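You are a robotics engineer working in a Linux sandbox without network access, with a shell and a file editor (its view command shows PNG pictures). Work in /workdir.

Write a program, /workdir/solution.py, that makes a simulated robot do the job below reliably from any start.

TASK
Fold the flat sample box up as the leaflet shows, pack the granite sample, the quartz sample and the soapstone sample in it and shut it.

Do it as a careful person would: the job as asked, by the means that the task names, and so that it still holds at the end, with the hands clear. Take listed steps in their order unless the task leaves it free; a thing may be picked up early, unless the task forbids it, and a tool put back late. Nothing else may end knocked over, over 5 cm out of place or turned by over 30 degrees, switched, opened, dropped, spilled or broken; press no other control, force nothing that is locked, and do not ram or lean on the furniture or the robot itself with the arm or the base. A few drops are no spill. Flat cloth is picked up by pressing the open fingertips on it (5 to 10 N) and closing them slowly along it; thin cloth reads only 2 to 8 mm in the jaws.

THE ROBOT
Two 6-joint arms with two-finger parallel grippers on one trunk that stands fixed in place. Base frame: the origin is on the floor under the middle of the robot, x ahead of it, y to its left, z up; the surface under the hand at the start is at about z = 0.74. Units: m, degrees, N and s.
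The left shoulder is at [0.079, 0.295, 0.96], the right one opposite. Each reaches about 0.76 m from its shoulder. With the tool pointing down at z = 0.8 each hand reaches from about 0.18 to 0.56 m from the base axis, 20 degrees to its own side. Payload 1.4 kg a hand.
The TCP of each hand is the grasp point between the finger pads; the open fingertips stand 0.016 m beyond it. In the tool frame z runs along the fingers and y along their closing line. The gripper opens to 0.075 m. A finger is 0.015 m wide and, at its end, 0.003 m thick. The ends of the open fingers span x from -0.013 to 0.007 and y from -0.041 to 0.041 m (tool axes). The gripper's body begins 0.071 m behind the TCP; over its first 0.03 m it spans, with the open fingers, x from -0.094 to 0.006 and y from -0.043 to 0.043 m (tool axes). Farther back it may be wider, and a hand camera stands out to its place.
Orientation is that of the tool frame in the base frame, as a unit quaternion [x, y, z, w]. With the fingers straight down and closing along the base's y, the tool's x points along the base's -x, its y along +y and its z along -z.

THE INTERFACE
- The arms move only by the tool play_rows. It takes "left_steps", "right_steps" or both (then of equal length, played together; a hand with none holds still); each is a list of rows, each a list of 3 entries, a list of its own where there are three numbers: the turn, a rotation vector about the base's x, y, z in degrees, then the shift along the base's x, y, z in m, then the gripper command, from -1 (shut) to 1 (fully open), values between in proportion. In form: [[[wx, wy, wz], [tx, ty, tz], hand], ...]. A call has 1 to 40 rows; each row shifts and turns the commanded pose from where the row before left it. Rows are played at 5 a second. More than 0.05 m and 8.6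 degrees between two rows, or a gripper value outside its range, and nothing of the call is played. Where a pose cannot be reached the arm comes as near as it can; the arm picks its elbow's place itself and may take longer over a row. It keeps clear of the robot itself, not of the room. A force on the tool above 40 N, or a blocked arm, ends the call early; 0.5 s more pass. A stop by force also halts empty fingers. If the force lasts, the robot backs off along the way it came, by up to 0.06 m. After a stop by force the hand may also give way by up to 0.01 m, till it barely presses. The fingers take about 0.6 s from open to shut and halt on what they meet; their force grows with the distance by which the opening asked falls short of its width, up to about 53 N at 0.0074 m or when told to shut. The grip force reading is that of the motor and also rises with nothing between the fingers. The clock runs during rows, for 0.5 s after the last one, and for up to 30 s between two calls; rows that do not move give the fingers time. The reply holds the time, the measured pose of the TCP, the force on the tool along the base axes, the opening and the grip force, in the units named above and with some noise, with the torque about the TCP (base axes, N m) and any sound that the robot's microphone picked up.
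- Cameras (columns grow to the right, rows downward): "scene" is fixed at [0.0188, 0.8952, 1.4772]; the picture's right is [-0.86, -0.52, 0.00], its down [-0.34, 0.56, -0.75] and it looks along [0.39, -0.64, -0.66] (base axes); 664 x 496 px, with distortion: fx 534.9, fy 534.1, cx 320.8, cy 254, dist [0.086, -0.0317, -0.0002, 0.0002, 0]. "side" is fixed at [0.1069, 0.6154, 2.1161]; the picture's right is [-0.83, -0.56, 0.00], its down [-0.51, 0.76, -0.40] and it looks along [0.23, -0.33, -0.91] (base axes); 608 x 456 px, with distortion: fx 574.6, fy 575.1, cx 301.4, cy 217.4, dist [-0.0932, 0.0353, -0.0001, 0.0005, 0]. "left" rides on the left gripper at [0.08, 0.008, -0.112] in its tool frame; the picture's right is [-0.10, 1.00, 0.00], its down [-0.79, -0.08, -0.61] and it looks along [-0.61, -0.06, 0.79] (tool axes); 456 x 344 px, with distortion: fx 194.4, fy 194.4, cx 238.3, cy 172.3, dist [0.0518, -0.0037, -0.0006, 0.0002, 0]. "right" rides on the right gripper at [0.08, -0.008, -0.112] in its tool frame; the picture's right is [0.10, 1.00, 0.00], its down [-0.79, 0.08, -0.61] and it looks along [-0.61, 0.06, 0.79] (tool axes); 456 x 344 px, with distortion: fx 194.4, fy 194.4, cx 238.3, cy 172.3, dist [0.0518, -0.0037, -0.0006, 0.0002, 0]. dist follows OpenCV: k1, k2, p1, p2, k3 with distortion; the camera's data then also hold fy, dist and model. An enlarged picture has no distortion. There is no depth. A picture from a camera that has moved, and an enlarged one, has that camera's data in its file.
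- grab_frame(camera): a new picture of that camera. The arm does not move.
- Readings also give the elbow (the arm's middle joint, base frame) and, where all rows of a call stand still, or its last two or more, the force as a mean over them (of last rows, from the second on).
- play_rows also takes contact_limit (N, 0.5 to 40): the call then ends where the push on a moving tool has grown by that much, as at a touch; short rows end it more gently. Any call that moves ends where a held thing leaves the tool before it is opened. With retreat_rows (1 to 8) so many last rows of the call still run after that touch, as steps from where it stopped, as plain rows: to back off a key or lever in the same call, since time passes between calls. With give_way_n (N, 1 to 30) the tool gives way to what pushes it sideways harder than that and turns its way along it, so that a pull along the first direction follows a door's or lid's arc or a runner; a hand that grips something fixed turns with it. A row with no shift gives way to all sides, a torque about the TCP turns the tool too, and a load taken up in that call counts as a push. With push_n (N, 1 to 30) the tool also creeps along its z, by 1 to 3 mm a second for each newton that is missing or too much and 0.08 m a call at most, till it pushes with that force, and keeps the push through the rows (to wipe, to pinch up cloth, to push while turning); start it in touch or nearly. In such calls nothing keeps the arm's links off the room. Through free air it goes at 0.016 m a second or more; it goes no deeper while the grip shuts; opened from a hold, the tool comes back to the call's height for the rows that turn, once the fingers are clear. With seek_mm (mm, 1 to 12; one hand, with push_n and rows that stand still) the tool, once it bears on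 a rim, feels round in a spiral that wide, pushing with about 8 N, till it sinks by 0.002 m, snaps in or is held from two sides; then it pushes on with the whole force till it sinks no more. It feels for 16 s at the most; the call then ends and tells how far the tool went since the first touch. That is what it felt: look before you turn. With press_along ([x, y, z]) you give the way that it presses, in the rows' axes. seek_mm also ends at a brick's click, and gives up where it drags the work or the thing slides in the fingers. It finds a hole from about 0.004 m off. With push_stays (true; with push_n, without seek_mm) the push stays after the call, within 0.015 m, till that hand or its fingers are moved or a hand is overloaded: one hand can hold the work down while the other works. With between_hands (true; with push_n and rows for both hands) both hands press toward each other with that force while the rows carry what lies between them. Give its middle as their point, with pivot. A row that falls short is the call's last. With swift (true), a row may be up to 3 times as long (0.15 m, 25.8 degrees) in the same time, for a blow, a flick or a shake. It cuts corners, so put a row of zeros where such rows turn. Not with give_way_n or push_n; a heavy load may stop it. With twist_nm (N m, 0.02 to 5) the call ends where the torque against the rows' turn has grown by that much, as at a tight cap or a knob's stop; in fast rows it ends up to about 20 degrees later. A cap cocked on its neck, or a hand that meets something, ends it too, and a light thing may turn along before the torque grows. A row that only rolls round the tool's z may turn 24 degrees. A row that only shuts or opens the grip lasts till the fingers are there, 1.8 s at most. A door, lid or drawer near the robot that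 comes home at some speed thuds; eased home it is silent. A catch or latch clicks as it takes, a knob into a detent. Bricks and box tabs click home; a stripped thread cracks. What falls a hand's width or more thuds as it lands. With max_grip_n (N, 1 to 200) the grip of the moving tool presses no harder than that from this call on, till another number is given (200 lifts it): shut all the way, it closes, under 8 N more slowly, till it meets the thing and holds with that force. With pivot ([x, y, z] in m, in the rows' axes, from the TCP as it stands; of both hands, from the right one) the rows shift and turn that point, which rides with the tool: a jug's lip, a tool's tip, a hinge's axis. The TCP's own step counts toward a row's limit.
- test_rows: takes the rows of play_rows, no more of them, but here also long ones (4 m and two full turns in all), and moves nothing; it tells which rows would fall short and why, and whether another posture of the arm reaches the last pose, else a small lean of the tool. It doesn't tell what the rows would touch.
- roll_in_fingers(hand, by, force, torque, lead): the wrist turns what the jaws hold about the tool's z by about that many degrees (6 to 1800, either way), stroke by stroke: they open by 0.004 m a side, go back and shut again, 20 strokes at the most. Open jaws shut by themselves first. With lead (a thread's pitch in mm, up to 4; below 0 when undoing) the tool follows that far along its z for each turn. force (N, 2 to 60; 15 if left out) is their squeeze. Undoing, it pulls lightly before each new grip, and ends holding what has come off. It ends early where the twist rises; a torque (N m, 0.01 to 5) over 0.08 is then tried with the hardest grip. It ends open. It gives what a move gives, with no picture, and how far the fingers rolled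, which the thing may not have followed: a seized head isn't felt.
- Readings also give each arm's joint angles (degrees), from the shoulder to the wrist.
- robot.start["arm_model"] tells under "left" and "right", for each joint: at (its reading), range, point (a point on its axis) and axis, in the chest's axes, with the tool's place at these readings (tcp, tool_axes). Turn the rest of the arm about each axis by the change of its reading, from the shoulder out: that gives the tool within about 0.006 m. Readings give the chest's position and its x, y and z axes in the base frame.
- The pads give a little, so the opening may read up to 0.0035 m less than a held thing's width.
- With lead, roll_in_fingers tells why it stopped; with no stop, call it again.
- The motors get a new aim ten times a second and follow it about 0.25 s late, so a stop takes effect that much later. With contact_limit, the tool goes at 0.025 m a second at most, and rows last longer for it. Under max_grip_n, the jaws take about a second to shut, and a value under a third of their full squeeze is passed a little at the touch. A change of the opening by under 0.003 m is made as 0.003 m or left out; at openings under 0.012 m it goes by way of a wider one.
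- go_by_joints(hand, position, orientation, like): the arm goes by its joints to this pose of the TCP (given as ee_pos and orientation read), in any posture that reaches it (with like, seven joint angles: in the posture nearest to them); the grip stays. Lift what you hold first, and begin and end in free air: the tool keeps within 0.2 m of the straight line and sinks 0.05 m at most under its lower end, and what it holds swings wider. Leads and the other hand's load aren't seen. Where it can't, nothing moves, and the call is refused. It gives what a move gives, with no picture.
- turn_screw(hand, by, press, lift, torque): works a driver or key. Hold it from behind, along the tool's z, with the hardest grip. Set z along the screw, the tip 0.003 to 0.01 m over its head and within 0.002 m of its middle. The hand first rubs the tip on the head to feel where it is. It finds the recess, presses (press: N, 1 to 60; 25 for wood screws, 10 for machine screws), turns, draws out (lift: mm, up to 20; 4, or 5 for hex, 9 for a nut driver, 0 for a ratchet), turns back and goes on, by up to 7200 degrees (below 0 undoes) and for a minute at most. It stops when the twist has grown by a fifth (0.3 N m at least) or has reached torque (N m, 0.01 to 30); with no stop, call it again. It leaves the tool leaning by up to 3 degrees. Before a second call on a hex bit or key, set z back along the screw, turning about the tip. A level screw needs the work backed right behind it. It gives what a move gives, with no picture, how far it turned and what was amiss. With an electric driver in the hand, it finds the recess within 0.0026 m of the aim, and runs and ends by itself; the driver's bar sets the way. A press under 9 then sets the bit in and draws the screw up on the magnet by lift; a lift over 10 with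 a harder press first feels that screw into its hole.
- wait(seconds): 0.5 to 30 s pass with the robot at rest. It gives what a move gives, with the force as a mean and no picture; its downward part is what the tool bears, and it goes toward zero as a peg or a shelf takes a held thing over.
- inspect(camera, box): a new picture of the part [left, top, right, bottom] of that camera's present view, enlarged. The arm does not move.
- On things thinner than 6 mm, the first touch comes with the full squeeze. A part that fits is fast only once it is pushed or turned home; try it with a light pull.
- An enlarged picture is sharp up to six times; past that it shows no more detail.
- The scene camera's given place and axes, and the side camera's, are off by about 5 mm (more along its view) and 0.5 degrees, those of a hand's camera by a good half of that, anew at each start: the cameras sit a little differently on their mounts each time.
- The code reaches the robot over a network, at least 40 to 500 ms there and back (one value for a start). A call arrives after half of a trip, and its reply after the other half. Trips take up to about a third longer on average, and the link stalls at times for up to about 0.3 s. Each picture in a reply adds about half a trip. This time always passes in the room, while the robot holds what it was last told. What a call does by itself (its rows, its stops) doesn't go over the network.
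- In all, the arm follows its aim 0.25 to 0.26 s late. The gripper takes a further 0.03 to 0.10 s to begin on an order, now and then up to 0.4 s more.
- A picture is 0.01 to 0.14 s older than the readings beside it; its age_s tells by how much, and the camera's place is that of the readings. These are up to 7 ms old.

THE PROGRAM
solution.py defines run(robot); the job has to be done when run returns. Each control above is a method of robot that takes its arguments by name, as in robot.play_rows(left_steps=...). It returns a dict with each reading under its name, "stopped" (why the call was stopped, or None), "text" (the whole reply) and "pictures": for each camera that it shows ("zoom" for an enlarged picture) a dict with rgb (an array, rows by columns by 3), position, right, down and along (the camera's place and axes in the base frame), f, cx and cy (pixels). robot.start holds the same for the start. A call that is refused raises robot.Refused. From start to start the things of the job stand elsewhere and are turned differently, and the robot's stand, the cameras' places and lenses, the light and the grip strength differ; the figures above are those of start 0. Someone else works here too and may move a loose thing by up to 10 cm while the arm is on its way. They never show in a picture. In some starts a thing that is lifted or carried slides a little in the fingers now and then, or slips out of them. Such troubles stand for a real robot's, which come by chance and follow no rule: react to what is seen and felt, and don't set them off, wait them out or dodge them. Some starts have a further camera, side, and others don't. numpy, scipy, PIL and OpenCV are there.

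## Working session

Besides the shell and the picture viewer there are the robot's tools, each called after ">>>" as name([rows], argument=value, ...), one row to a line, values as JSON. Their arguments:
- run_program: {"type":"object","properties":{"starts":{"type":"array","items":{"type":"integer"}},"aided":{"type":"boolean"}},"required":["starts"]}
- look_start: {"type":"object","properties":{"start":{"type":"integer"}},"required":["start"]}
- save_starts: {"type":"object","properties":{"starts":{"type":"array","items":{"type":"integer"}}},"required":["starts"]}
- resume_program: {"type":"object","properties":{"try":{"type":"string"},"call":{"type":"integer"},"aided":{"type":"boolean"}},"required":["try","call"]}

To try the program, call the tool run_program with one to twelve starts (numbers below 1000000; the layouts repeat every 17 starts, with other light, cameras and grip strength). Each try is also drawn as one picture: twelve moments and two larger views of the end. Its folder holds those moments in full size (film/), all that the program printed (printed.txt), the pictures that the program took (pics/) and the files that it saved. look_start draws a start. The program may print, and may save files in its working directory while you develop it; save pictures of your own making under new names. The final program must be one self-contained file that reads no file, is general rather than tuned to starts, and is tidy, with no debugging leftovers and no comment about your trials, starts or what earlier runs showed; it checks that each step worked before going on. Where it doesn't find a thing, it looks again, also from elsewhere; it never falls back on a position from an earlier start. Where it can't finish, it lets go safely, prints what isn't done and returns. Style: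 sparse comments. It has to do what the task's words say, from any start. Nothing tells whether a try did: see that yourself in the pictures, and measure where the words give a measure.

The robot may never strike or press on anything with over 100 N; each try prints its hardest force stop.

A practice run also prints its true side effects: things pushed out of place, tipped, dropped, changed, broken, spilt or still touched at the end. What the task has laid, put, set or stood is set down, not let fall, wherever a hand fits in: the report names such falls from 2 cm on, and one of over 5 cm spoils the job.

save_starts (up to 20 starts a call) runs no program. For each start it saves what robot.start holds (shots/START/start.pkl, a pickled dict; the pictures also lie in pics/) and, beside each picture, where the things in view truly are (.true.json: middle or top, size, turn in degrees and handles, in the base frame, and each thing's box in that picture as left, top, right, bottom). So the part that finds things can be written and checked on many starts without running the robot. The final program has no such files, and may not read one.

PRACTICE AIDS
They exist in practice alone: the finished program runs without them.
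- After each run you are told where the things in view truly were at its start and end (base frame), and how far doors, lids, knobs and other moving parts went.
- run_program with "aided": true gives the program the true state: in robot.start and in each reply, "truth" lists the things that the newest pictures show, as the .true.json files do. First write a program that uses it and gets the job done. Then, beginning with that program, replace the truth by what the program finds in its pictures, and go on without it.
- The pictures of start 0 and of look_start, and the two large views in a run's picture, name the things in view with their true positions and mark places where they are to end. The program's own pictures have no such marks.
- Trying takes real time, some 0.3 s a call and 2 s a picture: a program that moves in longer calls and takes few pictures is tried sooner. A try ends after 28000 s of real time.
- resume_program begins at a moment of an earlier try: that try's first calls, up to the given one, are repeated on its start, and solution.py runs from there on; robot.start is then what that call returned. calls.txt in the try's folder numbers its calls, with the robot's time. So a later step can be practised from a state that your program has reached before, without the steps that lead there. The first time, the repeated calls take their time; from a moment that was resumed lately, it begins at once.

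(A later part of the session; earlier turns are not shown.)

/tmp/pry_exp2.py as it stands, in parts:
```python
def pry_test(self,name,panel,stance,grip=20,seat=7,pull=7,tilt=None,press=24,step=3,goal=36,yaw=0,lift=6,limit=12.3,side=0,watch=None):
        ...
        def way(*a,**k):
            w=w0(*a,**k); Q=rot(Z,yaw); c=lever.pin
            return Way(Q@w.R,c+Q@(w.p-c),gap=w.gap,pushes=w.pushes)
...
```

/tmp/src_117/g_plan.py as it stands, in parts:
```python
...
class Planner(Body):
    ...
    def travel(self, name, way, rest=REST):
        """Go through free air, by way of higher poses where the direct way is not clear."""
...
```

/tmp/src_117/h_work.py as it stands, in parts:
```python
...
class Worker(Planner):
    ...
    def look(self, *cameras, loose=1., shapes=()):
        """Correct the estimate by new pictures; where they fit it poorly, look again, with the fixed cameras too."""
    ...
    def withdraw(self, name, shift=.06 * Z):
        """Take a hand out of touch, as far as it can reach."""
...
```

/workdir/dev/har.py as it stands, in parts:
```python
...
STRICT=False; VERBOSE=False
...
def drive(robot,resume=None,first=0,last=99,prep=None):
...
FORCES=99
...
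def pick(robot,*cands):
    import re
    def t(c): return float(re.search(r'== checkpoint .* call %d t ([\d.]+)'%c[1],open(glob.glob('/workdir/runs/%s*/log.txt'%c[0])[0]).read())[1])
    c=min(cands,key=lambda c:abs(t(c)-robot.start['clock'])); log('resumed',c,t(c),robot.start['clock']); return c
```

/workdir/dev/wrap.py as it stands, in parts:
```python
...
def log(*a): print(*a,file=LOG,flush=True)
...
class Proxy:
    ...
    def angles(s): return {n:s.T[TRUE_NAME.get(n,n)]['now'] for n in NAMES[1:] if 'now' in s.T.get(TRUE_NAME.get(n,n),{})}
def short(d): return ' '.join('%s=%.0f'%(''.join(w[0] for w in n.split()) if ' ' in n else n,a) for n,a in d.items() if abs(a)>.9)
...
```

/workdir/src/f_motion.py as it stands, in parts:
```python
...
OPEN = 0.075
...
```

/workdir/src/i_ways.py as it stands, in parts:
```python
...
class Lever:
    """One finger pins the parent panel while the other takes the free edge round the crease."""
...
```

```bash
cd /workdir; cat src/i_ways.py; cat /tmp/pry_exp2.py; diff /tmp/src_117/i_ways.py src/i_ways.py; diff /tmp/src_117/j_fold.py src/j_fold.py
```

```text
# ---------------------------------------------------------------- finger paths, in the box's frame

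PROP, PROPPED = .04, .0955
SPRING = (13, 170), (0, 97)     # bend given, angle kept
DEPTHS = {'left': .0428, 'right': .0428, 'top': .0477}      # from a crease to the free edge


class Lever:
    """One finger pins the parent panel while the other takes the free edge round the crease."""
    TILT = 35

    def __init__(self, box, name, stance, rest):
        along, self.skew, self.k = stance
        self.pivot, self.axis, self.out = box.hinge(name)
        self.depth, self.rest = DEPTHS.get(name, .034), rest
        self.inset = min(self.depth + .003, OPEN - .006 - self.depth * cos(max(rest - 6, 0)))
        self.pin = self.pivot + self.axis * along - self.out * self.inset + Z * THICK / 2
        self.tilt, self.firmness = max(self.chord(rest)[0] - 21, -2.3), 1

    def reach(self):
        """The farthest bend. The hand turns with the edge, which slides on the pad only once it stands steep to it."""
        angle = next((a for a in range(60, 120) if self.shape(a)[0] >= self.TILT), 120)
        return 170 if angle - self.TILT >= 61 else angle

    def reached(self, way, gap):
        """The bend that an opening tells of, allowing for the pinning finger having crept."""
        self.inset = max((self.pivot - way.p - way.R @ fingertip(-self.k, gap)) @ self.out, .02)
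        return min(range(60, 176), key=lambda angle: abs(self.shape(angle)[1] - gap))

    def chord(self, angle):
        """Slope and length of the line from the pinning finger to the free edge."""
        x = self.inset + self.depth * cos(angle) + THICK / 2 * sin(angle)
        z = self.depth * sin(angle) - THICK / 2 * (1 + cos(angle))
        return np.degrees(np.arctan2(z, x)), np.hypot(x, z)

    def shape(self, angle):
        """Tilt and opening of the jaws that hold the panel at an angle."""
        slope, length = self.chord(angle)
        tilt = min(self.TILT, self.tilt + slope - self.chord(self.rest)[0])
        if angle > 90 + tilt:
            return tilt, (self.inset * sin(angle) + THICK / 2 * (1 + cos(angle))) / sin(angle - tilt)
        return tilt, length * cos(slope - tilt)

    def way(self, tilt, gap, up=0., press=0., seat=0., lift=0 * Z, pull=0.):
        R = rot(self.axis, tilt) @ rot(self.out, self.skew) @ frame(-Z, self.k * self.out)
        x = .007 * np.sign(-R[2, 0]) * min(1, abs(self.skew) / 3)
        inner, outer = fingertip(-self.k, gap, x), fingertip(self.k, gap, x)
        return Way(R, self.pin + Z * (up + .003 * max(sin(tilt), 0)), at=inner, gap=gap,
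                   pushes=[(inner, -Z * press * self.firmness - lift), (outer, lift - Z * seat * self.firmness - self.out * pull)])

    def bent(self, angle, squeezing=False):
        share = min(1, (angle - self.rest) / (5 + .6 * self.rest))
        way = self.way(*self.shape(angle), press=22, lift=rot(self.axis, angle) @ Z * 6 * share,
                       pull=np.interp(angle, (60, 130), (7, 3)) * share)
        way.gap = 0 if squeezing else way.gap - np.interp(angle, (70, 110), (.006, 0))
        return way


def pinch_way(box, name, u, v, heading, k, gap):
    """The jaws on both faces of a panel, pointing along it."""
    R = box.Rs[PANEL[name]]
    return Way(frame(R @ [cos(heading), sin(heading), 0], k * R[:, 2]), box.on(name, u, v), gap=gap)


def wall_way(box, stance, gap):
    wall, v, skew, k = stance
    return pinch_way(box, wall, SIDE[wall] * .134, v, 90 + SIDE[wall] * 90 + skew, k, gap)


def ear_ways(box, name, lean, angles, tilt=8):
    """One finger takes an ear round and squeezes it against its wall, which the other backs."""
    wall = name.split()[0]
    inward, out = -SIDE[wall] * box.u, box.v * (-1 if 'front' in name else 1)
    k = -np.sign(frame(-Z, inward)[:, 0] @ out)
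    root = box.folded({wall: 86}).on(wall, SIDE[wall] * .122, .0786 * (out @ box.v))
    ways = []
    for a in angles:
        # Pushed high up or near its crease, the ear would tip its wall in and dig into the card below.
        R = rot(box.u, lean) @ rot(box.v, SIDE[wall] * np.interp(a, (-25, 8, 45, 105), (0, tilt, tilt, 0))) @ frame(-Z, k * inward)
        radius = np.interp(a, (50, 100), (.043, .036))
        across = radius * sin(a) + .002 * (a > 90)
        gap = max(0, across + np.interp(a, (120, 155), (.01, .002)))
        push = (inward * cos(a) - out * sin(a)) * np.interp(a, (0, 60, 120, 150), (0, 1.3, 1.3, 0))
        ways.append(Way(R, root + inward * across + out * radius * cos(a), at=[0, k * gap / 2, .004], gap=gap,
                        pushes=[(fingertip(k, gap), push)]))
    return ways


def front_axes(box, stance, tilt):
    skew, k = stance
    return rot(box.u, tilt) @ rot(box.v, skew) @ frame(-Z, k * box.v)


def front_way(box, stance, v, z, tilt, gap, inward=0., up=0., ask=None):
    """The outer fingertip at a place (mm) before the front wall."""
    at = fingertip(-stance[1], gap / 1000)
    return Way(front_axes(box, stance, tilt), box.at(0, v / 1000, z / 1000), at=at,
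               gap=(gap if ask is None else ask) / 1000, pushes=[(at, box.v * inward + Z * up)])


def prop_way(box, stance, u=PROPPED, press=17):
    """One finger pins the floor; the other, outside a side wall, has its pad at u and holds that wall upright."""
    wall, v, lean, k = stance
    R = rot(box.v, -2 * SIDE[wall]) @ rot(box.u, -lean) @ frame(-Z, k * SIDE[wall] * box.u)
    gap = u - PROP
    at = fingertip(-k, gap, foremost(R, -Z)[0])
    return Way(R, box.at(SIDE[wall] * PROP, v, THICK), at=at, gap=gap, pushes=[(at, -Z * press)])


# The outer pad gets under the curled edge and takes the front wall up with it.
LIFT = [(-179, .6, 12, 55, 0, -3), (-173, .6, 12, 55, 5, -2), (-173, 1, 12, 55, 5, 0), (-172, 8, 14, 55, 5, .6),
        (-169, 20, 18, 55, 4.8, .6), (-160, 38, 22, 55, 4.5, .3), (-146, 55, 24, 55, 4, .3), (-131, 66, 24, 55, 3.5, .5)]

# Angles of front, top and inner wall; tilt; pushes across and along the inner wall; play of the jaws; backing push.
# The front wall is kept short of upright while the inner wall passes the ears: overbent, it would swing them in its way.
ROLL = np.array([(10, 1, 1, 35, 0, 0, -9, 0), (41, 3, 3, 35, 1.8, .5, -9, 0), (62, 6, 5, 22, 2.4, .5, -9, 0),
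                 (87, 7, 6, 7, 2.8, .5, -9, 0), (90, 16, 12, 6, 6, .8, -9, 0), (90, 34, 12, 8, 6.2, 1, 4, 0),
                 (88, 56, 12, 12, 6, 2.2, 10, 0), (87, 78, 13, 14, 7, 2.2, 9, 0), (87, 86, 26, 10, 9, .8, 3, 1),
                 (88, 88, 48, 5, 8, 0, 0, 4), (90, 90, 68, 3, 8, 0, -1, 9), (90, 90, 90, 3, 9, 0, -2, 10)])


def shove_way(box, stance, front, gap, push):
    """The outer fingertip high on the outside of the front wall, the inner one well above the inner wall."""
    shaped, at = box.folded({'front': front}), fingertip(-stance[1], gap)
    return Way(front_axes(box, stance, 32), shaped.on('front', 0, -.117, -THICK / 2), at=at, gap=gap,
               pushes=[(at, shaped.Rs[PANEL['front']][:, 2] * push)])


def roll_way(box, stance, front, top, inner, tilt, across, along, play, backing):
    """The inner finger takes the inner wall up and over, the outer one backs the front wall."""
    k, shaped = stance[1], box.folded({'front': front, 'top': top, 'inner': inner})
    _, d, n = shaped.Rs[PANEL['inner']].T
    p = shaped.on('inner', 0, -.1628, -THICK / 2 - .0102 * max(0, sin(min(98 - tilt - front - top - inner, 90))))
    apex = shaped.on('front', 0, -.1253, -THICK / 2)
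    back = np.interp(top + inner, (80, 100), (.003, 0))
    gap = np.clip(((p - apex) @ box.v - back + play / 1000) / cos(tilt), 0, OPEN)
    at = fingertip(k, gap + 2 * back)
    return Way(front_axes(box, stance, tilt), p, at=at, gap=gap,
               pushes=[(at, n * across + d * along), (fingertip(-k, gap) - Z * max(0, (apex - p)[2]), box.v * backing)])


def roll_keys(front, curl):
    """The rolling motion, taken up where the front wall and the curl of its two creases now stand."""
    totals = ROLL[:, :3].sum(1)
    keys = []
    for total in np.arange(front + curl, 274, 4.5):
        key = np.array([np.interp(total, totals, column) for column in ROLL.T])
        if key[1] + key[2] < curl:
            key[:3] = total - curl, curl / 2, curl / 2
        if front < 80:
            key[4:6] *= min(1, (total - front - curl) / 14)
        else:
            key[6] = min(key[6], 0)
        keys.append(key)
    return keys


def horn_way(box, lean, press=0., inward=0., up=0.):
    """Both fingertips on top of the front wall; their flat side guides the flap in."""
    at = np.array([-.007, 0, TIP])
    return Way(rot(box.u, lean) @ frame(-Z, box.u), box.at(0, -.0785, .0468 + up), at=at, gap=.04,
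               pushes=[(at, -Z * press), (X * .007, box.v * inward)])


def stone_way(stone, stance, gap, up=0., press=0.):
    k, tilt = stance
    y = k * np.array([cos(stone.yaw), sin(stone.yaw), 0])
    R = rot(y, tilt) @ frame(-Z, y)
    return Way(R, stone.p + Z * (.004 + up), at=foremost(R, -Z) * (X + Z), gap=gap, pushes=[(0 * Z, -Z * press)])


def draw_way(stone, stance, behind, up, press=0., pull=0.):
    """The open fingertips slanting over a stone, at a place measured from the middle of its top."""
    heading, lean = stance
    d = np.array([cos(heading), sin(heading), 0])
    R = frame(-d * sin(lean) - Z * cos(lean), np.cross(d, Z))
    at = foremost(R, -Z)
    return Way(R, stone.p + Z * (STONE[2] + up) - d * behind, at=at, gap=.06, pushes=[(at, d * pull - Z * press)])


def swing_way(box, stance, angle, gap, pull=0.):
    """The flap pinched, with the lid swung up about the foot of the back wall."""
    u, skew, k = stance
    flap = box.angle['flap'] + np.interp(angle, (0, 40, 100), (8, 4, -14))
    way = pinch_way(box.folded({'back': angle * .93, 'lid': angle * .07, 'flap': flap}), 'flap', u, .306, skew - 90, k, gap)
    r = unit(way.p - box.at(u, .0815))
    return way.pushing(0 * Z, (np.cross(box.u, r) * 1.3 + r) * pull * min(1, angle / 12))


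SWEEP = [(185, 85, 0, 0), (150, 85, -.3, .2), (115, 84, -1.6, 0), (84, 82, -3, 0), (53, 80, -4, -1.5), (20, 79, -3, -2),
         (-10, 79, -2, -1.5)]


def sweep_way(box, stance, v, z, back, up, tilt=60):
    """The shut fingers at a place (mm) on the back of the lid."""
    u, heading, k = stance
    d = rot(Z, heading) @ -box.v
    R = frame(d * sin(tilt) - Z * cos(tilt), np.cross(Z, d)) @ rot(Z, 90 * k)
    at = foremost(R, np.cross(box.u, box.R @ [0, v - 81.5, z - 30]) * .003) * (Y + Z)
    return Way(R, box.at(u, v / 1000, z / 1000), at=at, gap=0, pushes=[(at, box.R @ [0, back, up])])
def pry_test(self,name,panel,stance,grip=20,seat=7,pull=7,tilt=None,press=24,step=3,goal=36,yaw=0,lift=6,limit=12.3,side=0,watch=None):
    hand=self.hands[name]; watch=watch or panel
    def make():
        lever=Lever(self.box,panel,stance,0)
        if tilt is not None: lever.tilt=tilt
        w0=lever.way
        def way(*a,**k):
            w=w0(*a,**k); Q=rot(Z,yaw); c=lever.pin
            return Way(Q@w.R,c+Q@(w.p-c),gap=w.gap,pushes=w.pushes)
        if yaw: lever.way=way
        return lever
    lever=make()
    self.glide(name, lever.way(lever.tilt, OPEN, up=.03))
    self.glide(name, lever.way(lever.tilt, OPEN, up=.015))
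    self.look(name)
    lever=make()
    self.straddle(name, lever, seat)
    self.jaws(name, 0, max_grip_n=grip)
    angle=0
    def bent(angle):
        share = min(1, angle / 5)
        way = lever.way(*lever.shape(angle), press=press, lift=rot(lever.axis, angle) @ Z * lift * share, pull=pull * share)
        way.gap=0
        if side: way=way.pushing(fingertip(lever.k,.066),lever.axis*side*share).pushing(fingertip(-lever.k,.066),-lever.axis*side*share)
        return way
    best=0; rows=[]
    while angle<goal-1 and hand.gap>lever.shape(angle)[1]-.012 and best<limit:
        d=step if angle else 9
        self.follow({name: [bent(a) for a in angle + np.arange(1.5, d+.1, 1.5)]}, pace=.01)
        angle+=d; now=self.robot.angles()[watch]; best=max(best,now); rows.append('%.1f/%.0f/%.0f'%(now,hand.gap*1000,hand.squeeze))
    tilt_ = lever.shape(angle)[0]
    gaps = np.linspace(hand.gap, OPEN, int((OPEN - hand.gap) / .012) + 2)[1:]
    self.work(name, [lever.way(tilt_, gap, press=14) for gap in gaps]+ [lever.way(tilt_, OPEN, press=3), lever.way(tilt_, OPEN, up=.015)], max_grip_n=200)
    hand.trim *= 0; hand.relax()
    log('   MAX %.1f'%best,' '.join(rows),'rest %.1f'%self.robot.angles()[watch])
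4a5
> DEPTHS = {'left': .0428, 'right': .0428, 'top': .0477}      # from a crease to the free edge
14c15
<         self.depth, self.rest = .0428 if name in SIDE else .034, rest
---
>         self.depth, self.rest = DEPTHS.get(name, .034), rest
109,112c110
< # Flat card is pried up by the friction of a firm push on its edge; once it has a set, the pad gets under it.
< PRY = [(-179, .6, 8, 55, 0, -6), (-173, .6, 8, 55, 7.5, -6), (-173, 1, 8, 55, 7.5, 0), (-172, 8, 8, 55, 7.5, .6),
<        (-169, 20, 8, 55, 7.5, .3), (-166, 30, 8, 55, 7.8, -.5), (-162, 40, 8, 55, 7.8, -1.8), (-157, 48, 8, 55, 7.5, -2.6),
<        (-149, 56, 10, 55, 7, -3)]
---
> # The outer pad gets under the curled edge and takes the front wall up with it.
5a6
> CURL, PRY_GRIP = 45, 28
19c20
<         options = []
---
>         options, stages = [], ((0, 0), (0, CURL)) if name == 'top' else ((0, 0), (14, 72), (60, 160))
21c22
<             ways = [Lever(box, name, stance, rest).bent(angle) for rest, angle in ((0, 0), (14, 72), (60, 160))]
---
>             ways = [Lever(box, name, stance, rest).bent(angle) for rest, angle in stages]
23c24
<         return self.choose(options, [box.folded({name: angle}) for angle in (0, 72, 150)])
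---
>         return self.choose(options, [box.folded({name: min(angle, 150)}) for _, angle in stages])
25,28c26,27
<     def crease(self, name, least, aim):
<         """Overbend a panel in stages until it stays at the angle aimed at."""
<         if self.box.angle[name] >= least:
<             return
---
>     def approach(self, name):
>         """Bring the better hand over a crease; tells which, and its stance."""
34a34,40
>         return hand, stance
> 
>     def crease(self, name, least, aim):
>         """Overbend a panel in stages until it stays at the angle aimed at."""
>         if self.box.angle[name] >= least:
>             return
>         hand, stance = self.approach(name)
75,76c81,82
<             # A flat panel is lifted by its edge, through the friction of a light squeeze.
<             self.jaws(name, 0, max_grip_n=14)
---
>             # A flat panel is lifted by its edge, through the friction of a squeeze.
>             self.jaws(name, 0, max_grip_n=PRY_GRIP)
95a102
>         hand.relax()
185a193,195
>             self.shapes = FRONTS
>             if self.front_shape()[0] < 15 and self.front_shape()[1] < 25:
>                 self.curl_front()
190,191c200
<             self.shapes = FRONTS
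<             for _ in range(3):
---
>             for _ in range(2):
203a213,220
>     def curl_front(self):
>         """Give the two creases of the wall's top a slight set, which keeps the free edge off the table."""
>         hand, stance = self.approach('top')
>         self.bend(hand, 'top', stance, 0, CURL)
>         self.withdraw(hand)
>         state(self, hand, '  curled', 'front', 'top', 'inner')  #dbg
>         self.expect({'top': 5, 'inner': 5}, 4)
> 
219,232c236,245
<         for keys in PRY, LIFT:
<             tilt = keys[0][2]
<             self.glide('left', front_way(self.box, stance, -188, 25, tilt, 55))
<             self.look('left')
<             box = self.box
<             self.settle('left', front_way(box, stance, -181, 4, tilt, 55), .001)
<             self.stroke('left', [front_way(box, stance, *key) for key in keys[:1] * 3 + keyed(keys, (3, 3, 2, 2, 2, 3, 3))],
<                         every=3, gain=0, pace=.008)
<             state(self, 'left', '  lifted', 'front', 'top', 'inner')  #dbg
<             v, z, tilt = keys[-1][:3]
<             self.work('left', [front_way(box, stance, *key, tilt, 55) for key in ((v - 19, z - 4), (v - 34, z + 4), (-200, z + 9))])
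<             self.hands['left'].trim *= 0
<             self.expect({'front': 4, 'top': 0, 'inner': 0}, 3)
<         self.check(('left', 'scene'), {'front': 27, 'top': 1, 'inner': 1})
---
>         self.glide('left', front_way(self.box, stance, -188, 25, 12, 55))
>         self.look('left')
>         box = self.box
>         self.settle('left', front_way(box, stance, -181, 4, 12, 55), .001)
>         self.stroke('left', [front_way(box, stance, *key) for key in LIFT[:1] * 3 + keyed(LIFT, (3, 3, 2, 2, 2, 3, 3))],
>                     every=3, gain=0, pace=.008)
>         state(self, 'left', '  lifted', 'front', 'top', 'inner')  #dbg
>         self.work('left', [front_way(box, stance, v, z, 24, 55) for v, z in ((-150, 62), (-165, 70), (-200, 75))])
>         self.hands['left'].trim *= 0
>         self.check(('left', 'scene'), {'front': 27, 'top': 5, 'inner': 5})
```

```bash
cd /workdir; tail -30 solution.py; cat mk.sh; cat dev/har.py; cat dev/wrap.py
```

```text
        if side: way=way.pushing(fingertip(lever.k,.066),lever.axis*side*share).pushing(fingertip(-lever.k,.066),-lever.axis*side*share)
        return way
    best=0; rows=[]
    while angle<goal-1 and hand.gap>lever.shape(angle)[1]-.012 and best<limit:
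        d=step if angle else 9
        self.follow({name: [bent(a) for a in angle + np.arange(1.5, d+.1, 1.5)]}, pace=.01)
        angle+=d; now=self.robot.angles()[watch]; best=max(best,now); rows.append('%.1f/%.0f/%.0f'%(now,hand.gap*1000,hand.squeeze))
    tilt_ = lever.shape(angle)[0]
    gaps = np.linspace(hand.gap, OPEN, int((OPEN - hand.gap) / .012) + 2)[1:]
    self.work(name, [lever.way(tilt_, gap, press=14) for gap in gaps]+ [lever.way(tilt_, OPEN, press=3), lever.way(tilt_, OPEN, up=.015)], max_grip_n=200)
    hand.trim *= 0; hand.relax()
    log('   MAX %.1f'%best,' '.join(rows),'rest %.1f'%self.robot.angles()[watch])
SAVE=False; FORCES=46; STRICT=True; VERBOSE=False
def prep(B):
    last=None
    for st,k in PLAN:
        if st[2]!=last:
            if last: B.withdraw('left')
            B.travel('left', Lever(B.box,'top',st,0).way(0, OPEN, up=.07)); B.look('left',loose=2); last=st[2]
        log(st,k)
        try: pry_test(B,'left','top',st,watch='inner',**k)
        except Trouble as t: log(t); B.withdraw('left')
    raise SystemExit
def run(robot):
    global PLAN
    c=pick(robot,('117_start107629',486),('117_start106691',223),('117_start128776',227))
    a=(0,0,1)
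    PLAN=[(a,{}),(a,dict(grip=9)),(a,dict(grip=14)),(a,dict(grip=24,press=28)),(a,dict(pull=0,grip=16)),(a,dict(side=3)),(a,dict(side=-3)),(a,dict(yaw=8)),(a,dict(yaw=-8)),((0,8,1),{}),((0,-8,1),{}),(a,dict(seat=10,tilt=-3.5)),((0,0,-1),{})]
    try: drive(robot,c,3,3,prep)
    except SystemExit: pass
#!/bin/bash
cd /workdir; (for f in src/*.py; do cat $f; echo; echo; done; cat dev/wrap.py dev/har.py -) > solution.py; python3 -m py_compile solution.py
WATCH=('front','top','inner','back','lid','flap','left front ear'); TRACE=set(); SAVE=False; FILM=set()
def truebox(B): return B.robot.T.get('flat sample box')
def lag(B,h):
    H=B.hands[h]; p,R=H.arm.fk(H.aim); return '%s lag %.0fmm %.0fdeg q%s'%(h[0],norm(p-H.pose[0])*1000,np.degrees(norm(rlog(R@H.pose[1].T))),fmt(np.degrees(H.aim-H.q),0))
def relax_log(B,h):
    H=B.hands[h]; k=abs(H.aim-H.q)/FRICTION
    if k.max()>5: log('   relax #%d'%B.robot.n,h,fmt(np.degrees(H.aim-H.q)))
def settle_log(B,h,way):
    m=(B.here(h).p-way.p)*1000
    if norm(m)>6: log('   settle #%d'%B.robot.n,sys._getframe(2).f_code.co_name,fmt(m))
def pry_log(B,h,panel,L,angle):
    if not VERBOSE: return
    H=B.hands[h]; w=B.here(h); e=[(w.p+w.R@fingertip(s*L.k,H.gap)-L.pivot) for s in(-1,1)]
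    log('     pry %.0f true %.1f gap %.1f sq %.0f'%(angle,B.robot.angles()[panel],H.gap*1000,H.squeeze),'inner',fmt([e[0]@L.out*1000,e[0][2]*1000+1.5]),'outer',fmt([e[1]@L.out*1000,e[1][2]*1000+1.5]),'F',fmt([H.force@L.out,H.force[2]],0),'box',fmt(((np.array(truebox(B)['centre'])-B.box.p)@L.out*1000),1))
def trace(B,h,i,miss,extra):
    if sys._getframe(2).f_code.co_name in TRACE:
        H=B.hands[h]; R=B.box.R; a=B.robot.angles()
        log('    ~',i,'miss',fmt(miss@R*1000),'gap %.1f sq %.0f'%(H.gap*1000,H.squeeze),'x',fmt(extra@R),short({n:a[n] for n in a if n in WATCH}),'box',fmt(((np.array(truebox(B)['centre'])-B.box.p)@R*1000)[:2],0))
def state(B,h,tag,*names):
    r=B.robot; H=B.hands[h]; box=B.box; a=r.angles()
    if any(w in tag for w in FILM): B.picture('scene',box.rim())
    log(tag,'#%d'%r.n,'tip',fmt((B.here(h).tip-box.p)@box.R*1000,0),'gap %.1f sq %.0f'%(H.gap*1000,H.squeeze),'F',fmt(H.force@box.R,0),' '.join('%.0f'%a[n] for n in names if n in a))
def log_stone(B,n,s):
    t=B.robot.T.get(n+' sample')
    if s is None or t is None: return log('  stone',n,s and '%.2f'%s.score,t and t['centre'])
    log('  stone',n,'%.2f'%s.score,'err',fmt((s.p-t['centre'])[:2]@rot(Z,s.yaw)[:2,:2]*1000,0),'%.0f'%wrap(s.yaw-t['yaw'],180),'true',fmt((np.array(t['centre'])-B.box.p)@B.box.R*1000,0),t.get('tilt'))
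def log_stones(B,found):
    for n in TINTS: log_stone(B,n,B.stones.get(n))
def on_trouble(B,t):
    log('   at #%d'%B.robot.n,short(B.robot.angles()))
    if STRICT: raise SystemExit
STRICT=False; VERBOSE=False
def review_log(B,name,shapes,scores):
    A=np.array([s[name] for s in shapes]); t=B.robot.angles()[name]; far=abs(A-t)>20
    if VERBOSE or scores[~far].max()<scores[far].max()+8 or scores.max()>scores[0]+5: log('  review',name,'est %.0f best %.0f true %.0f'%(A[0],A[scores.argmax()],t),'sc %.0f near %.0f far %.0f'%(scores[0],scores[~far].max(),scores[far].max()))
_trial,_accept=World.trial,World.accept
def trial(W,views,shapes,pose=None):
    r=_trial(W,views,shapes,pose); CUR.robot.shapes=shapes; return r
def accept(W,views,tr,least=.3):
    r=CUR.robot; shapes=r.shapes; before=(W.x.copy(),W.cov.copy()); ok=_accept(W,views,tr,least); t=truebox(CUR); box=W.box; a=r.angles(); share=tr[0]; sc=getattr(W,'scores',None)
    if SAVE and (shapes or not ok or SAVE>1): dump((W.arms,before,[slim(v) for v in views],shapes,a,t),'look_%d.pkl'%r.n)
    off={n:box.angle[n]-a[n] for n in a if abs(box.angle[n]-a[n])>(5.5 if 'ear' not in n else 10) and not(n in('top','inner') and a.get('top',0)>60 and abs(box.angle['top']+box.angle['inner']-a['top']-a.get('inner',0))<12)}
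    err=t and np.r_[(box.p-t['centre'])[:2]*1000,wrap(box.yaw-t['yaw'])]
    new=set(off)-getattr(r,'off',set()) if 'off' in r.__dict__ else off; r.off=set(off)
    if (shapes and (VERBOSE or sc[1]>sc[0]+7)) or new or not ok or share<.4 or (t and norm(err)>10):
        log('  look #%d'%r.n,''.join(v.name[:2] for v in views),'%.2f'%share,'' if ok else 'NO',fmt(err,0) if t else '',' '.join('%.0f/%.0f'%(box.angle[n],a.get(n,-99)) for n in (shapes[0] if shapes else ())),('sc %.0f %.0f %s'%(sc[0],sc[1],fmt(list(sc[2].values()),0)) if shapes else ''),('OFF '+short(off)) if off else '')
    return ok
def slim(v):
    import copy; v=copy.copy(v); v.light=v.warmth=None; return v
World.trial=trial; World.accept=accept
_hinit=Hand.__init__
def drive(robot,resume=None,first=0,last=99,prep=None):
    global CUR
    t0=time.time(); robot=Proxy(robot)
    CUR=B=restore(robot,*resume) if resume else Job(robot)
    if prep: prep(B)
    try:
        for i,(what,*step) in list(enumerate(B.steps()))[first:last+1]:
            B.attempt(B.steps()[:i+1])
            if 'steps' not in B.__dict__: checkpoint(B,'%d %s (%.0fs)'%(i,what,time.time()-t0))
        print('DONE')
    except Trouble as t: log('GAVE UP',t); print('GAVE UP',t)
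    except SystemExit: print('STRICT')
    except Exception: log(traceback.format_exc()); print('CRASH')
    t=truebox(B); log('end',short(robot.angles()))
FORCES=99
_follow=Body.follow
def follow(B,paths,**k):
    try: return _follow(B,paths,**k)
    finally:
        for h,ways in paths.items():
            H=B.hands[h]; ask=sum((f for _,f in ways[-1].pushes),np.zeros(3))
            if norm(H.force)>FORCES or B.jammed:
                log('    F #%d'%B.robot.n,sys._getframe(1).f_code.co_name,sys._getframe(2).f_code.co_name,'ask',fmt(-ask,0),'read',fmt(H.force,0),'off',fmt((B.here(h).tip-ways[-1].tip)*1000,0),'q',fmt(np.degrees(H.q),0),lag(B,h))
Body.follow=follow
def before(B,name,tag=None):
    f=getattr(type(B),name)
    def g(s,*a,**k):
        s.args=a; checkpoint(s,'before %s %s'%(name,a[:1])); return f(s,*a,**k)
    setattr(type(B),name,g)
def pick(robot,*cands):
    import re
    def t(c): return float(re.search(r'== checkpoint .* call %d t ([\d.]+)'%c[1],open(glob.glob('/workdir/runs/%s*/log.txt'%c[0])[0]).read())[1])
    c=min(cands,key=lambda c:abs(t(c)-robot.start['clock'])); log('resumed',c,t(c),robot.start['clock']); return c


# ================================================================ development harness
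import pickle, glob, sys, io, traceback, time
np.set_printoptions(precision=4,suppress=True,linewidth=200)
LOG=open('log.txt','w')
def log(*a): print(*a,file=LOG,flush=True)
def fmt(v,n=1): return '['+' '.join('%.*f'%(n,x) for x in np.ravel(v))+']'
TRUE_NAME={'flap':'lid flap','front':'front wall','top':'wall top','inner':'inner wall','back':'back wall','left':'left side','right':'right side','left wing':'left lid wing','right wing':'right lid wing'}
class Proxy:
    def __init__(s,robot):
        s.r=robot; s.start=robot.start; s.Refused=robot.Refused; s.n=0; s.T={}; s.fresh={}; s.clock=0; s.note(robot.start)
    def note(s,r):
        if 'truth' in r:
            s.fresh={t['name'].replace('flat sample box ',''):t for t in r['truth']}; s.T.update(s.fresh)
        s.clock=r.get('clock',getattr(s,'clock',0))
    def __getattr__(s,name):
        if name.startswith('_'): raise AttributeError(name)
        def f(**k):
            s.n+=1; r=getattr(s.r,name)(**k); s.note(r)
            odd={a:b for a,b in r.items() if a not in s.start and a not in('truth','pictures') and not any(w in a for w in('stops so far','stopped','allow a turn','taken','times;','mean force','mean_force'))}
            if r.get('stopped') or odd: log('   #%d'%s.n,name,'STOP' if r.get('stopped') else '',str(r.get('stopped') or '')[:160],str(odd)[:260])
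            for line in r.get('text','').split('\n'):
                if any(w in line.lower() for w in ('click','sound','heard','thud','crack','snap')): log('   #%d'%s.n,'SOUND',line[:200])
            return r
        return f
    def angles(s): return {n:s.T[TRUE_NAME.get(n,n)]['now'] for n in NAMES[1:] if 'now' in s.T.get(TRUE_NAME.get(n,n),{})}
def short(d): return ' '.join('%s=%.0f'%(''.join(w[0] for w in n.split()) if ' ' in n else n,a) for n,a in d.items() if abs(a)>.9)
class _P(pickle.Pickler):
    def persistent_id(s,o):
        if isinstance(o,Proxy): return 'robot'
        if isinstance(o,type) and globals().get(o.__name__) is o and o.__name__ not in('Rotation','cKDTree'): return o.__name__
    def reducer_override(s,o):
        c=type(o)
        if not isinstance(o,(type,Proxy)) and globals().get(c.__name__) is c and hasattr(o,'__dict__') and c.__name__ not in('Rotation','cKDTree'):
            import copyreg; return copyreg._reconstructor,(c,object,None),o.__dict__
        return NotImplemented
class _U(pickle.Unpickler):
    def persistent_load(s,i): return s.robot if i=='robot' else globals()[i]
def checkpoint(B,tag):
    r=B.robot; _P(open('ck_%d.pkl'%r.n,'wb')).dump((B,r.n,r.T,list(r.start))); log('== checkpoint',tag,'call',r.n,'t',r.clock,'|',short(r.angles()))
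def restore(robot,run,n):
    u=_U(open(glob.glob('/workdir/runs/%s*/ck_%d.pkl'%(run,n))[0],'rb')); u.robot=robot
    B,robot.n,T,keys=u.load(); robot.T={**T,**robot.T}; robot.start={**dict.fromkeys(keys),**robot.start}; [B.__dict__.setdefault(k,v) for k,v in DEFAULTS.items()]; return B
def dump(o,name): _P(open(name,'wb')).dump(o)
def lag_log(B,rows,reply):
    for h in SIDE:
        H=B.hands[h]; p,R=H.arm.fk(H.aim); d=norm(p-H.pose[0]); a=np.degrees(norm(rlog(R@H.pose[1].T)))
        if not reply['stopped'] and d>.15 and d>LAGMAX[0]+.003 or not reply['stopped'] and a>27 and a>LAGMAX[1]+.5:
            LAGMAX[:]=np.maximum(LAGMAX,(d,a))
            if LAGS: log('   lagmax #%d'%B.robot.n,lag(B,h))
LAGMAX=np.zeros(2); LAGS=False
def auto(robot):
    import re
    for f in sorted(glob.glob('/workdir/runs/*/log.txt'))[::-1]:
        for m in re.finditer(r'== checkpoint .* call (\d+) t ([\d.]+)',open(f).read()):
            if abs(float(m[2])-robot.start['clock'])<.06:
                d=f.split('/')[-2]; B=load_(d,int(m[1]))
                if norm(B.hands['left'].pose[0]-robot.start['left_ee_pos'])<.002: log('resumed',d,m[1]); return d,int(m[1])
def load_(run,n):
    u=_U(open(glob.glob('/workdir/runs/%s*/ck_%d.pkl'%(run,n))[0],'rb')); u.robot=None; return u.load()[0]
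def after(B,name,tag=None):
    f=getattr(type(B),name)
    def g(s,*a,**k):
        r=f(s,*a,**k); s.args=a; checkpoint(s,tag or name); return r
    setattr(type(B),name,g)
DEFAULTS={'clicks':0}
def where(B,tag):
    B.picture('scene',B.box.rim()); t=truebox(B); box=B.box
    log('   @',tag,'#%d'%B.robot.n,'true',fmt(np.array(t['centre'][:2])*1000,0),t['yaw'],'est',fmt(box.p[:2]*1000,0),'%.1f'%box.yaw,*['%s tip %s F %s'%(h[0],fmt(B.here(h).tip*1000-[0,0,740],0),fmt(B.hands[h].force,0)) for h in SIDE],lag(B,'right'))
def spy(B,name):
    f=getattr(type(B),name)
    def g(s,*a,**k):
        try: return f(s,*a,**k)
        finally: where(s,name)
    setattr(type(B),name,g)
Hand.swinging=False
```

```bash
cd /workdir; cat > /tmp/t1.py <<'E'
SAVE=False; FORCES=46; STRICT=True; VERBOSE=False
def prep(B):
    last=None
    for st,k in PLAN:
        if st[2]!=last:
            if last: B.withdraw('left')
            B.travel('left', Lever(B.box,'top',st,0).way(0, OPEN, up=.07)); B.look('left',loose=2); last=st[2]
        log(st,k)
        try: pry_test(B,'left','top',st,watch='inner',**k)
        except Trouble as t: log(t); B.withdraw('left')
        log('      ',short(B.robot.angles()))
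    raise SystemExit
def run(robot):
    global PLAN
    c=pick(robot,('117_start107629',486),('117_start106691',223),('117_start128776',227))
    a=(0,0,1)
    PLAN=[(a,dict(grip=12,limit=11.5)),(a,dict(grip=16,limit=11.5)),(a,dict(grip=14,pull=4,limit=11.5)),(a,dict(grip=14,limit=99,goal=48))]
    try: drive(robot,c,3,3,prep)
    except SystemExit: pass
E
cat /tmp/pry_exp2.py /tmp/t1.py | ./mk.sh
```

```text
(no output)
```

>>> resume_program(try="117_start106691", call=223, aided=true)

```text
start 106691: the program ran to its end; ended at 584 s after 67 calls; force stops 0; side effects: none; picture: runs/128_start106691/film.png
truly, at the start (base frame, m): flat sample box middle [0.44, 0.229, 0.741], turned -119.0 degrees; granite sample middle [0.399, -0.015, 0.764], turned -107.0 degrees; flat sample box inside top [0.442, 0.228, 0.743], turned -119.0 degrees; quartz sample middle [0.374, -0.088, 0.764], turned -112.0 degrees; soapstone sample middle [0.349, -0.162, 0.764], turned -108.0 degrees; flat sample box right front ear middle [0.291, 0.176, 0.741], turned to -0.0 degrees (shut 90.0, open 0.0); flat sample box front wall middle [0.35, 0.279, 0.741], turned to -0.0 degrees (shut 90.0, open 0.0); flat sample box wall top middle [0.328, 0.291, 0.741], turned to -0.0 degrees (shut 90.0, open 0.0); flat sample box inner wall middle [0.307, 0.302, 0.741], turned to 0.0 degrees (shut 90.0, open 0.0); flat sample box right side middle [0.384, 0.126, 0.741], turned to 0.0 degrees (shut 90.0, open 0.0); stone sample board middle [0.374, -0.088, 0.747], turned -109.0 degrees; flat sample box left front ear middle [0.405, 0.383, 0.741], turned to -0.0 degrees (shut 90.0, open 0.0); flat sample box right back ear middle [0.474, 0.077, 0.741], turned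 to 0.0 degrees (shut 90.0, open 0.0); flat sample box left side middle [0.497, 0.333, 0.741], turned to 0.0 degrees (shut 90.0, open 0.0); flat sample box back wall middle [0.531, 0.18, 0.741], turned to -0.0 degrees (shut 90.0, open 0.0); flat sample box left back ear middle [0.587, 0.284, 0.741], turned to 0.0 degrees (shut 90.0, open 0.0)
truly, at the end (base frame, m): flat sample box middle [0.386, 0.358, 0.742], turned -178.0 degrees; granite sample middle [0.399, -0.015, 0.764], turned -107.0 degrees; flat sample box inside top [0.386, 0.357, 0.743], turned -178.0 degrees; quartz sample middle [0.374, -0.089, 0.764], turned -112.0 degrees; soapstone sample middle [0.349, -0.163, 0.764], turned -108.0 degrees; flat sample box wall top middle [0.382, 0.486, 0.742], turned to 1.7 degrees (shut 90.0, open 0.0); flat sample box inner wall middle [0.381, 0.511, 0.742], turned to -1.3 degrees (shut 90.0, open 0.0); flat sample box front wall middle [0.383, 0.462, 0.741], turned to -0.0 degrees (shut 90.0, open 0.0); flat sample box right front ear middle [0.308, 0.436, 0.769], turned to 86.6 degrees (shut 90.0, open 0.0); flat sample box left front ear middle [0.456, 0.439, 0.767], turned to 88.7 degrees (shut 90.0, open 0.0); flat sample box right side middle [0.284, 0.355, 0.763], turned to 76.9 degrees (shut 90.0, open 0.0); flat sample box left side middle [0.486, 0.361, 0.763], turned to 81.2 degrees (shut 90.0, open 0.0); flat sample box right back ear middle [0.311, 0.278, 0.768], turned to 89.9 degrees (shut 90.0, open 0.0); flat sample box left back ear middle [0.464, 0.282, 0.766], turned to 89.0 degrees (shut 90.0, open 0.0); flat sample box back wall middle [0.389, 0.255, 0.742], turned to -0.0 degrees (shut 90.0, open 0.0); leaflet middle [0.349, 0.542,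 0.56], turned -90.0 degrees
truly, parts that move: flat sample box right front ear turns from 90 (shut) to 0 (open) degrees: -0 at the start, -0 to 87 on the way, 86.6 at the end; flat sample box front wall turns from 90 (shut) to 0 (open) degrees: -0 at the start, -0 to -0 on the way, -0 at the end; flat sample box wall top turns from 90 (shut) to 0 (open) degrees: -0 at the start, -0 to 16.6 on the way, 1.7 at the end; flat sample box inner wall turns from 90 (shut) to 0 (open) degrees: 0 at the start, -1.3 to 14.8 on the way, -1.3 at the end; flat sample box right side turns from 90 (shut) to 0 (open) degrees: 0 at the start, 0 to 76.9 on the way, 76.9 at the end; flat sample box left front ear turns from 90 (shut) to 0 (open) degrees: -0 at the start, -0 to 89.6 on the way, 88.7 at the end; flat sample box right back ear turns from 90 (shut) to 0 (open) degrees: 0 at the start, 0 to 90.3 on the way, 89.9 at the end; flat sample box left side turns from 90 (shut) to 0 (open) degrees: 0 at the start, 0 to 81.3 on the way, 81.2 at the end
```

```bash
cd /workdir; ./lg 128 220
```

```text
#### 128_start106691
resumed ('117_start106691', 223) 470.0 470.6
  look #225 le 0.76  [-4 3 -1]   OFF right=-6
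(0, 0, 1) {'grip': 12, 'limit': 11.5}
   touch [-5.2 -2.3 2.8]
   MAX 11.5 5.6/66/15 6.9/66/14 8.7/66/12 10.1/66/11 11.5/65/9 rest -0.5
       left=77 lfe=89 lbe=89 right=77 rfe=87 rbe=90
(0, 0, 1) {'grip': 16, 'limit': 11.5}
   touch [-0.8 -0.3 2.6]
   MAX 11.6 5.1/68/14 6.4/68/14 8.4/68/12 10.1/67/14 11.6/67/15 rest -0.0
       left=77 lfe=88 lbe=89 right=77 rfe=87 rbe=90
(0, 0, 1) {'grip': 14, 'pull': 4, 'limit': 11.5}
   touch [-4.5 -2.0 2.9]
   MAX 11.6 5.6/66/13 7.0/66/12 8.4/66/11 9.8/66/10 11.6/64/10 rest 0.1
       left=77 lfe=89 lbe=89 right=77 rfe=87 rbe=90
(0, 0, 1) {'grip': 14, 'limit': 99, 'goal': 48}
   touch [-3.4 -0.9 2.9]
   #289 play_rows STOP stopped in row 2 (left hand): the held thing left the tool {}
   MAX 14.8 4.7/68/10 6.7/68/9 8.5/68/14 9.9/67/13 11.6/67/12 12.4/66/10 13.9/63/8 14.4/56/10 14.8/56/9 -1.3/32/0 rest -1.3
       top=2 inner=-1 left=81 lfe=89 lbe=89 right=77 rfe=87 rbe=90
```

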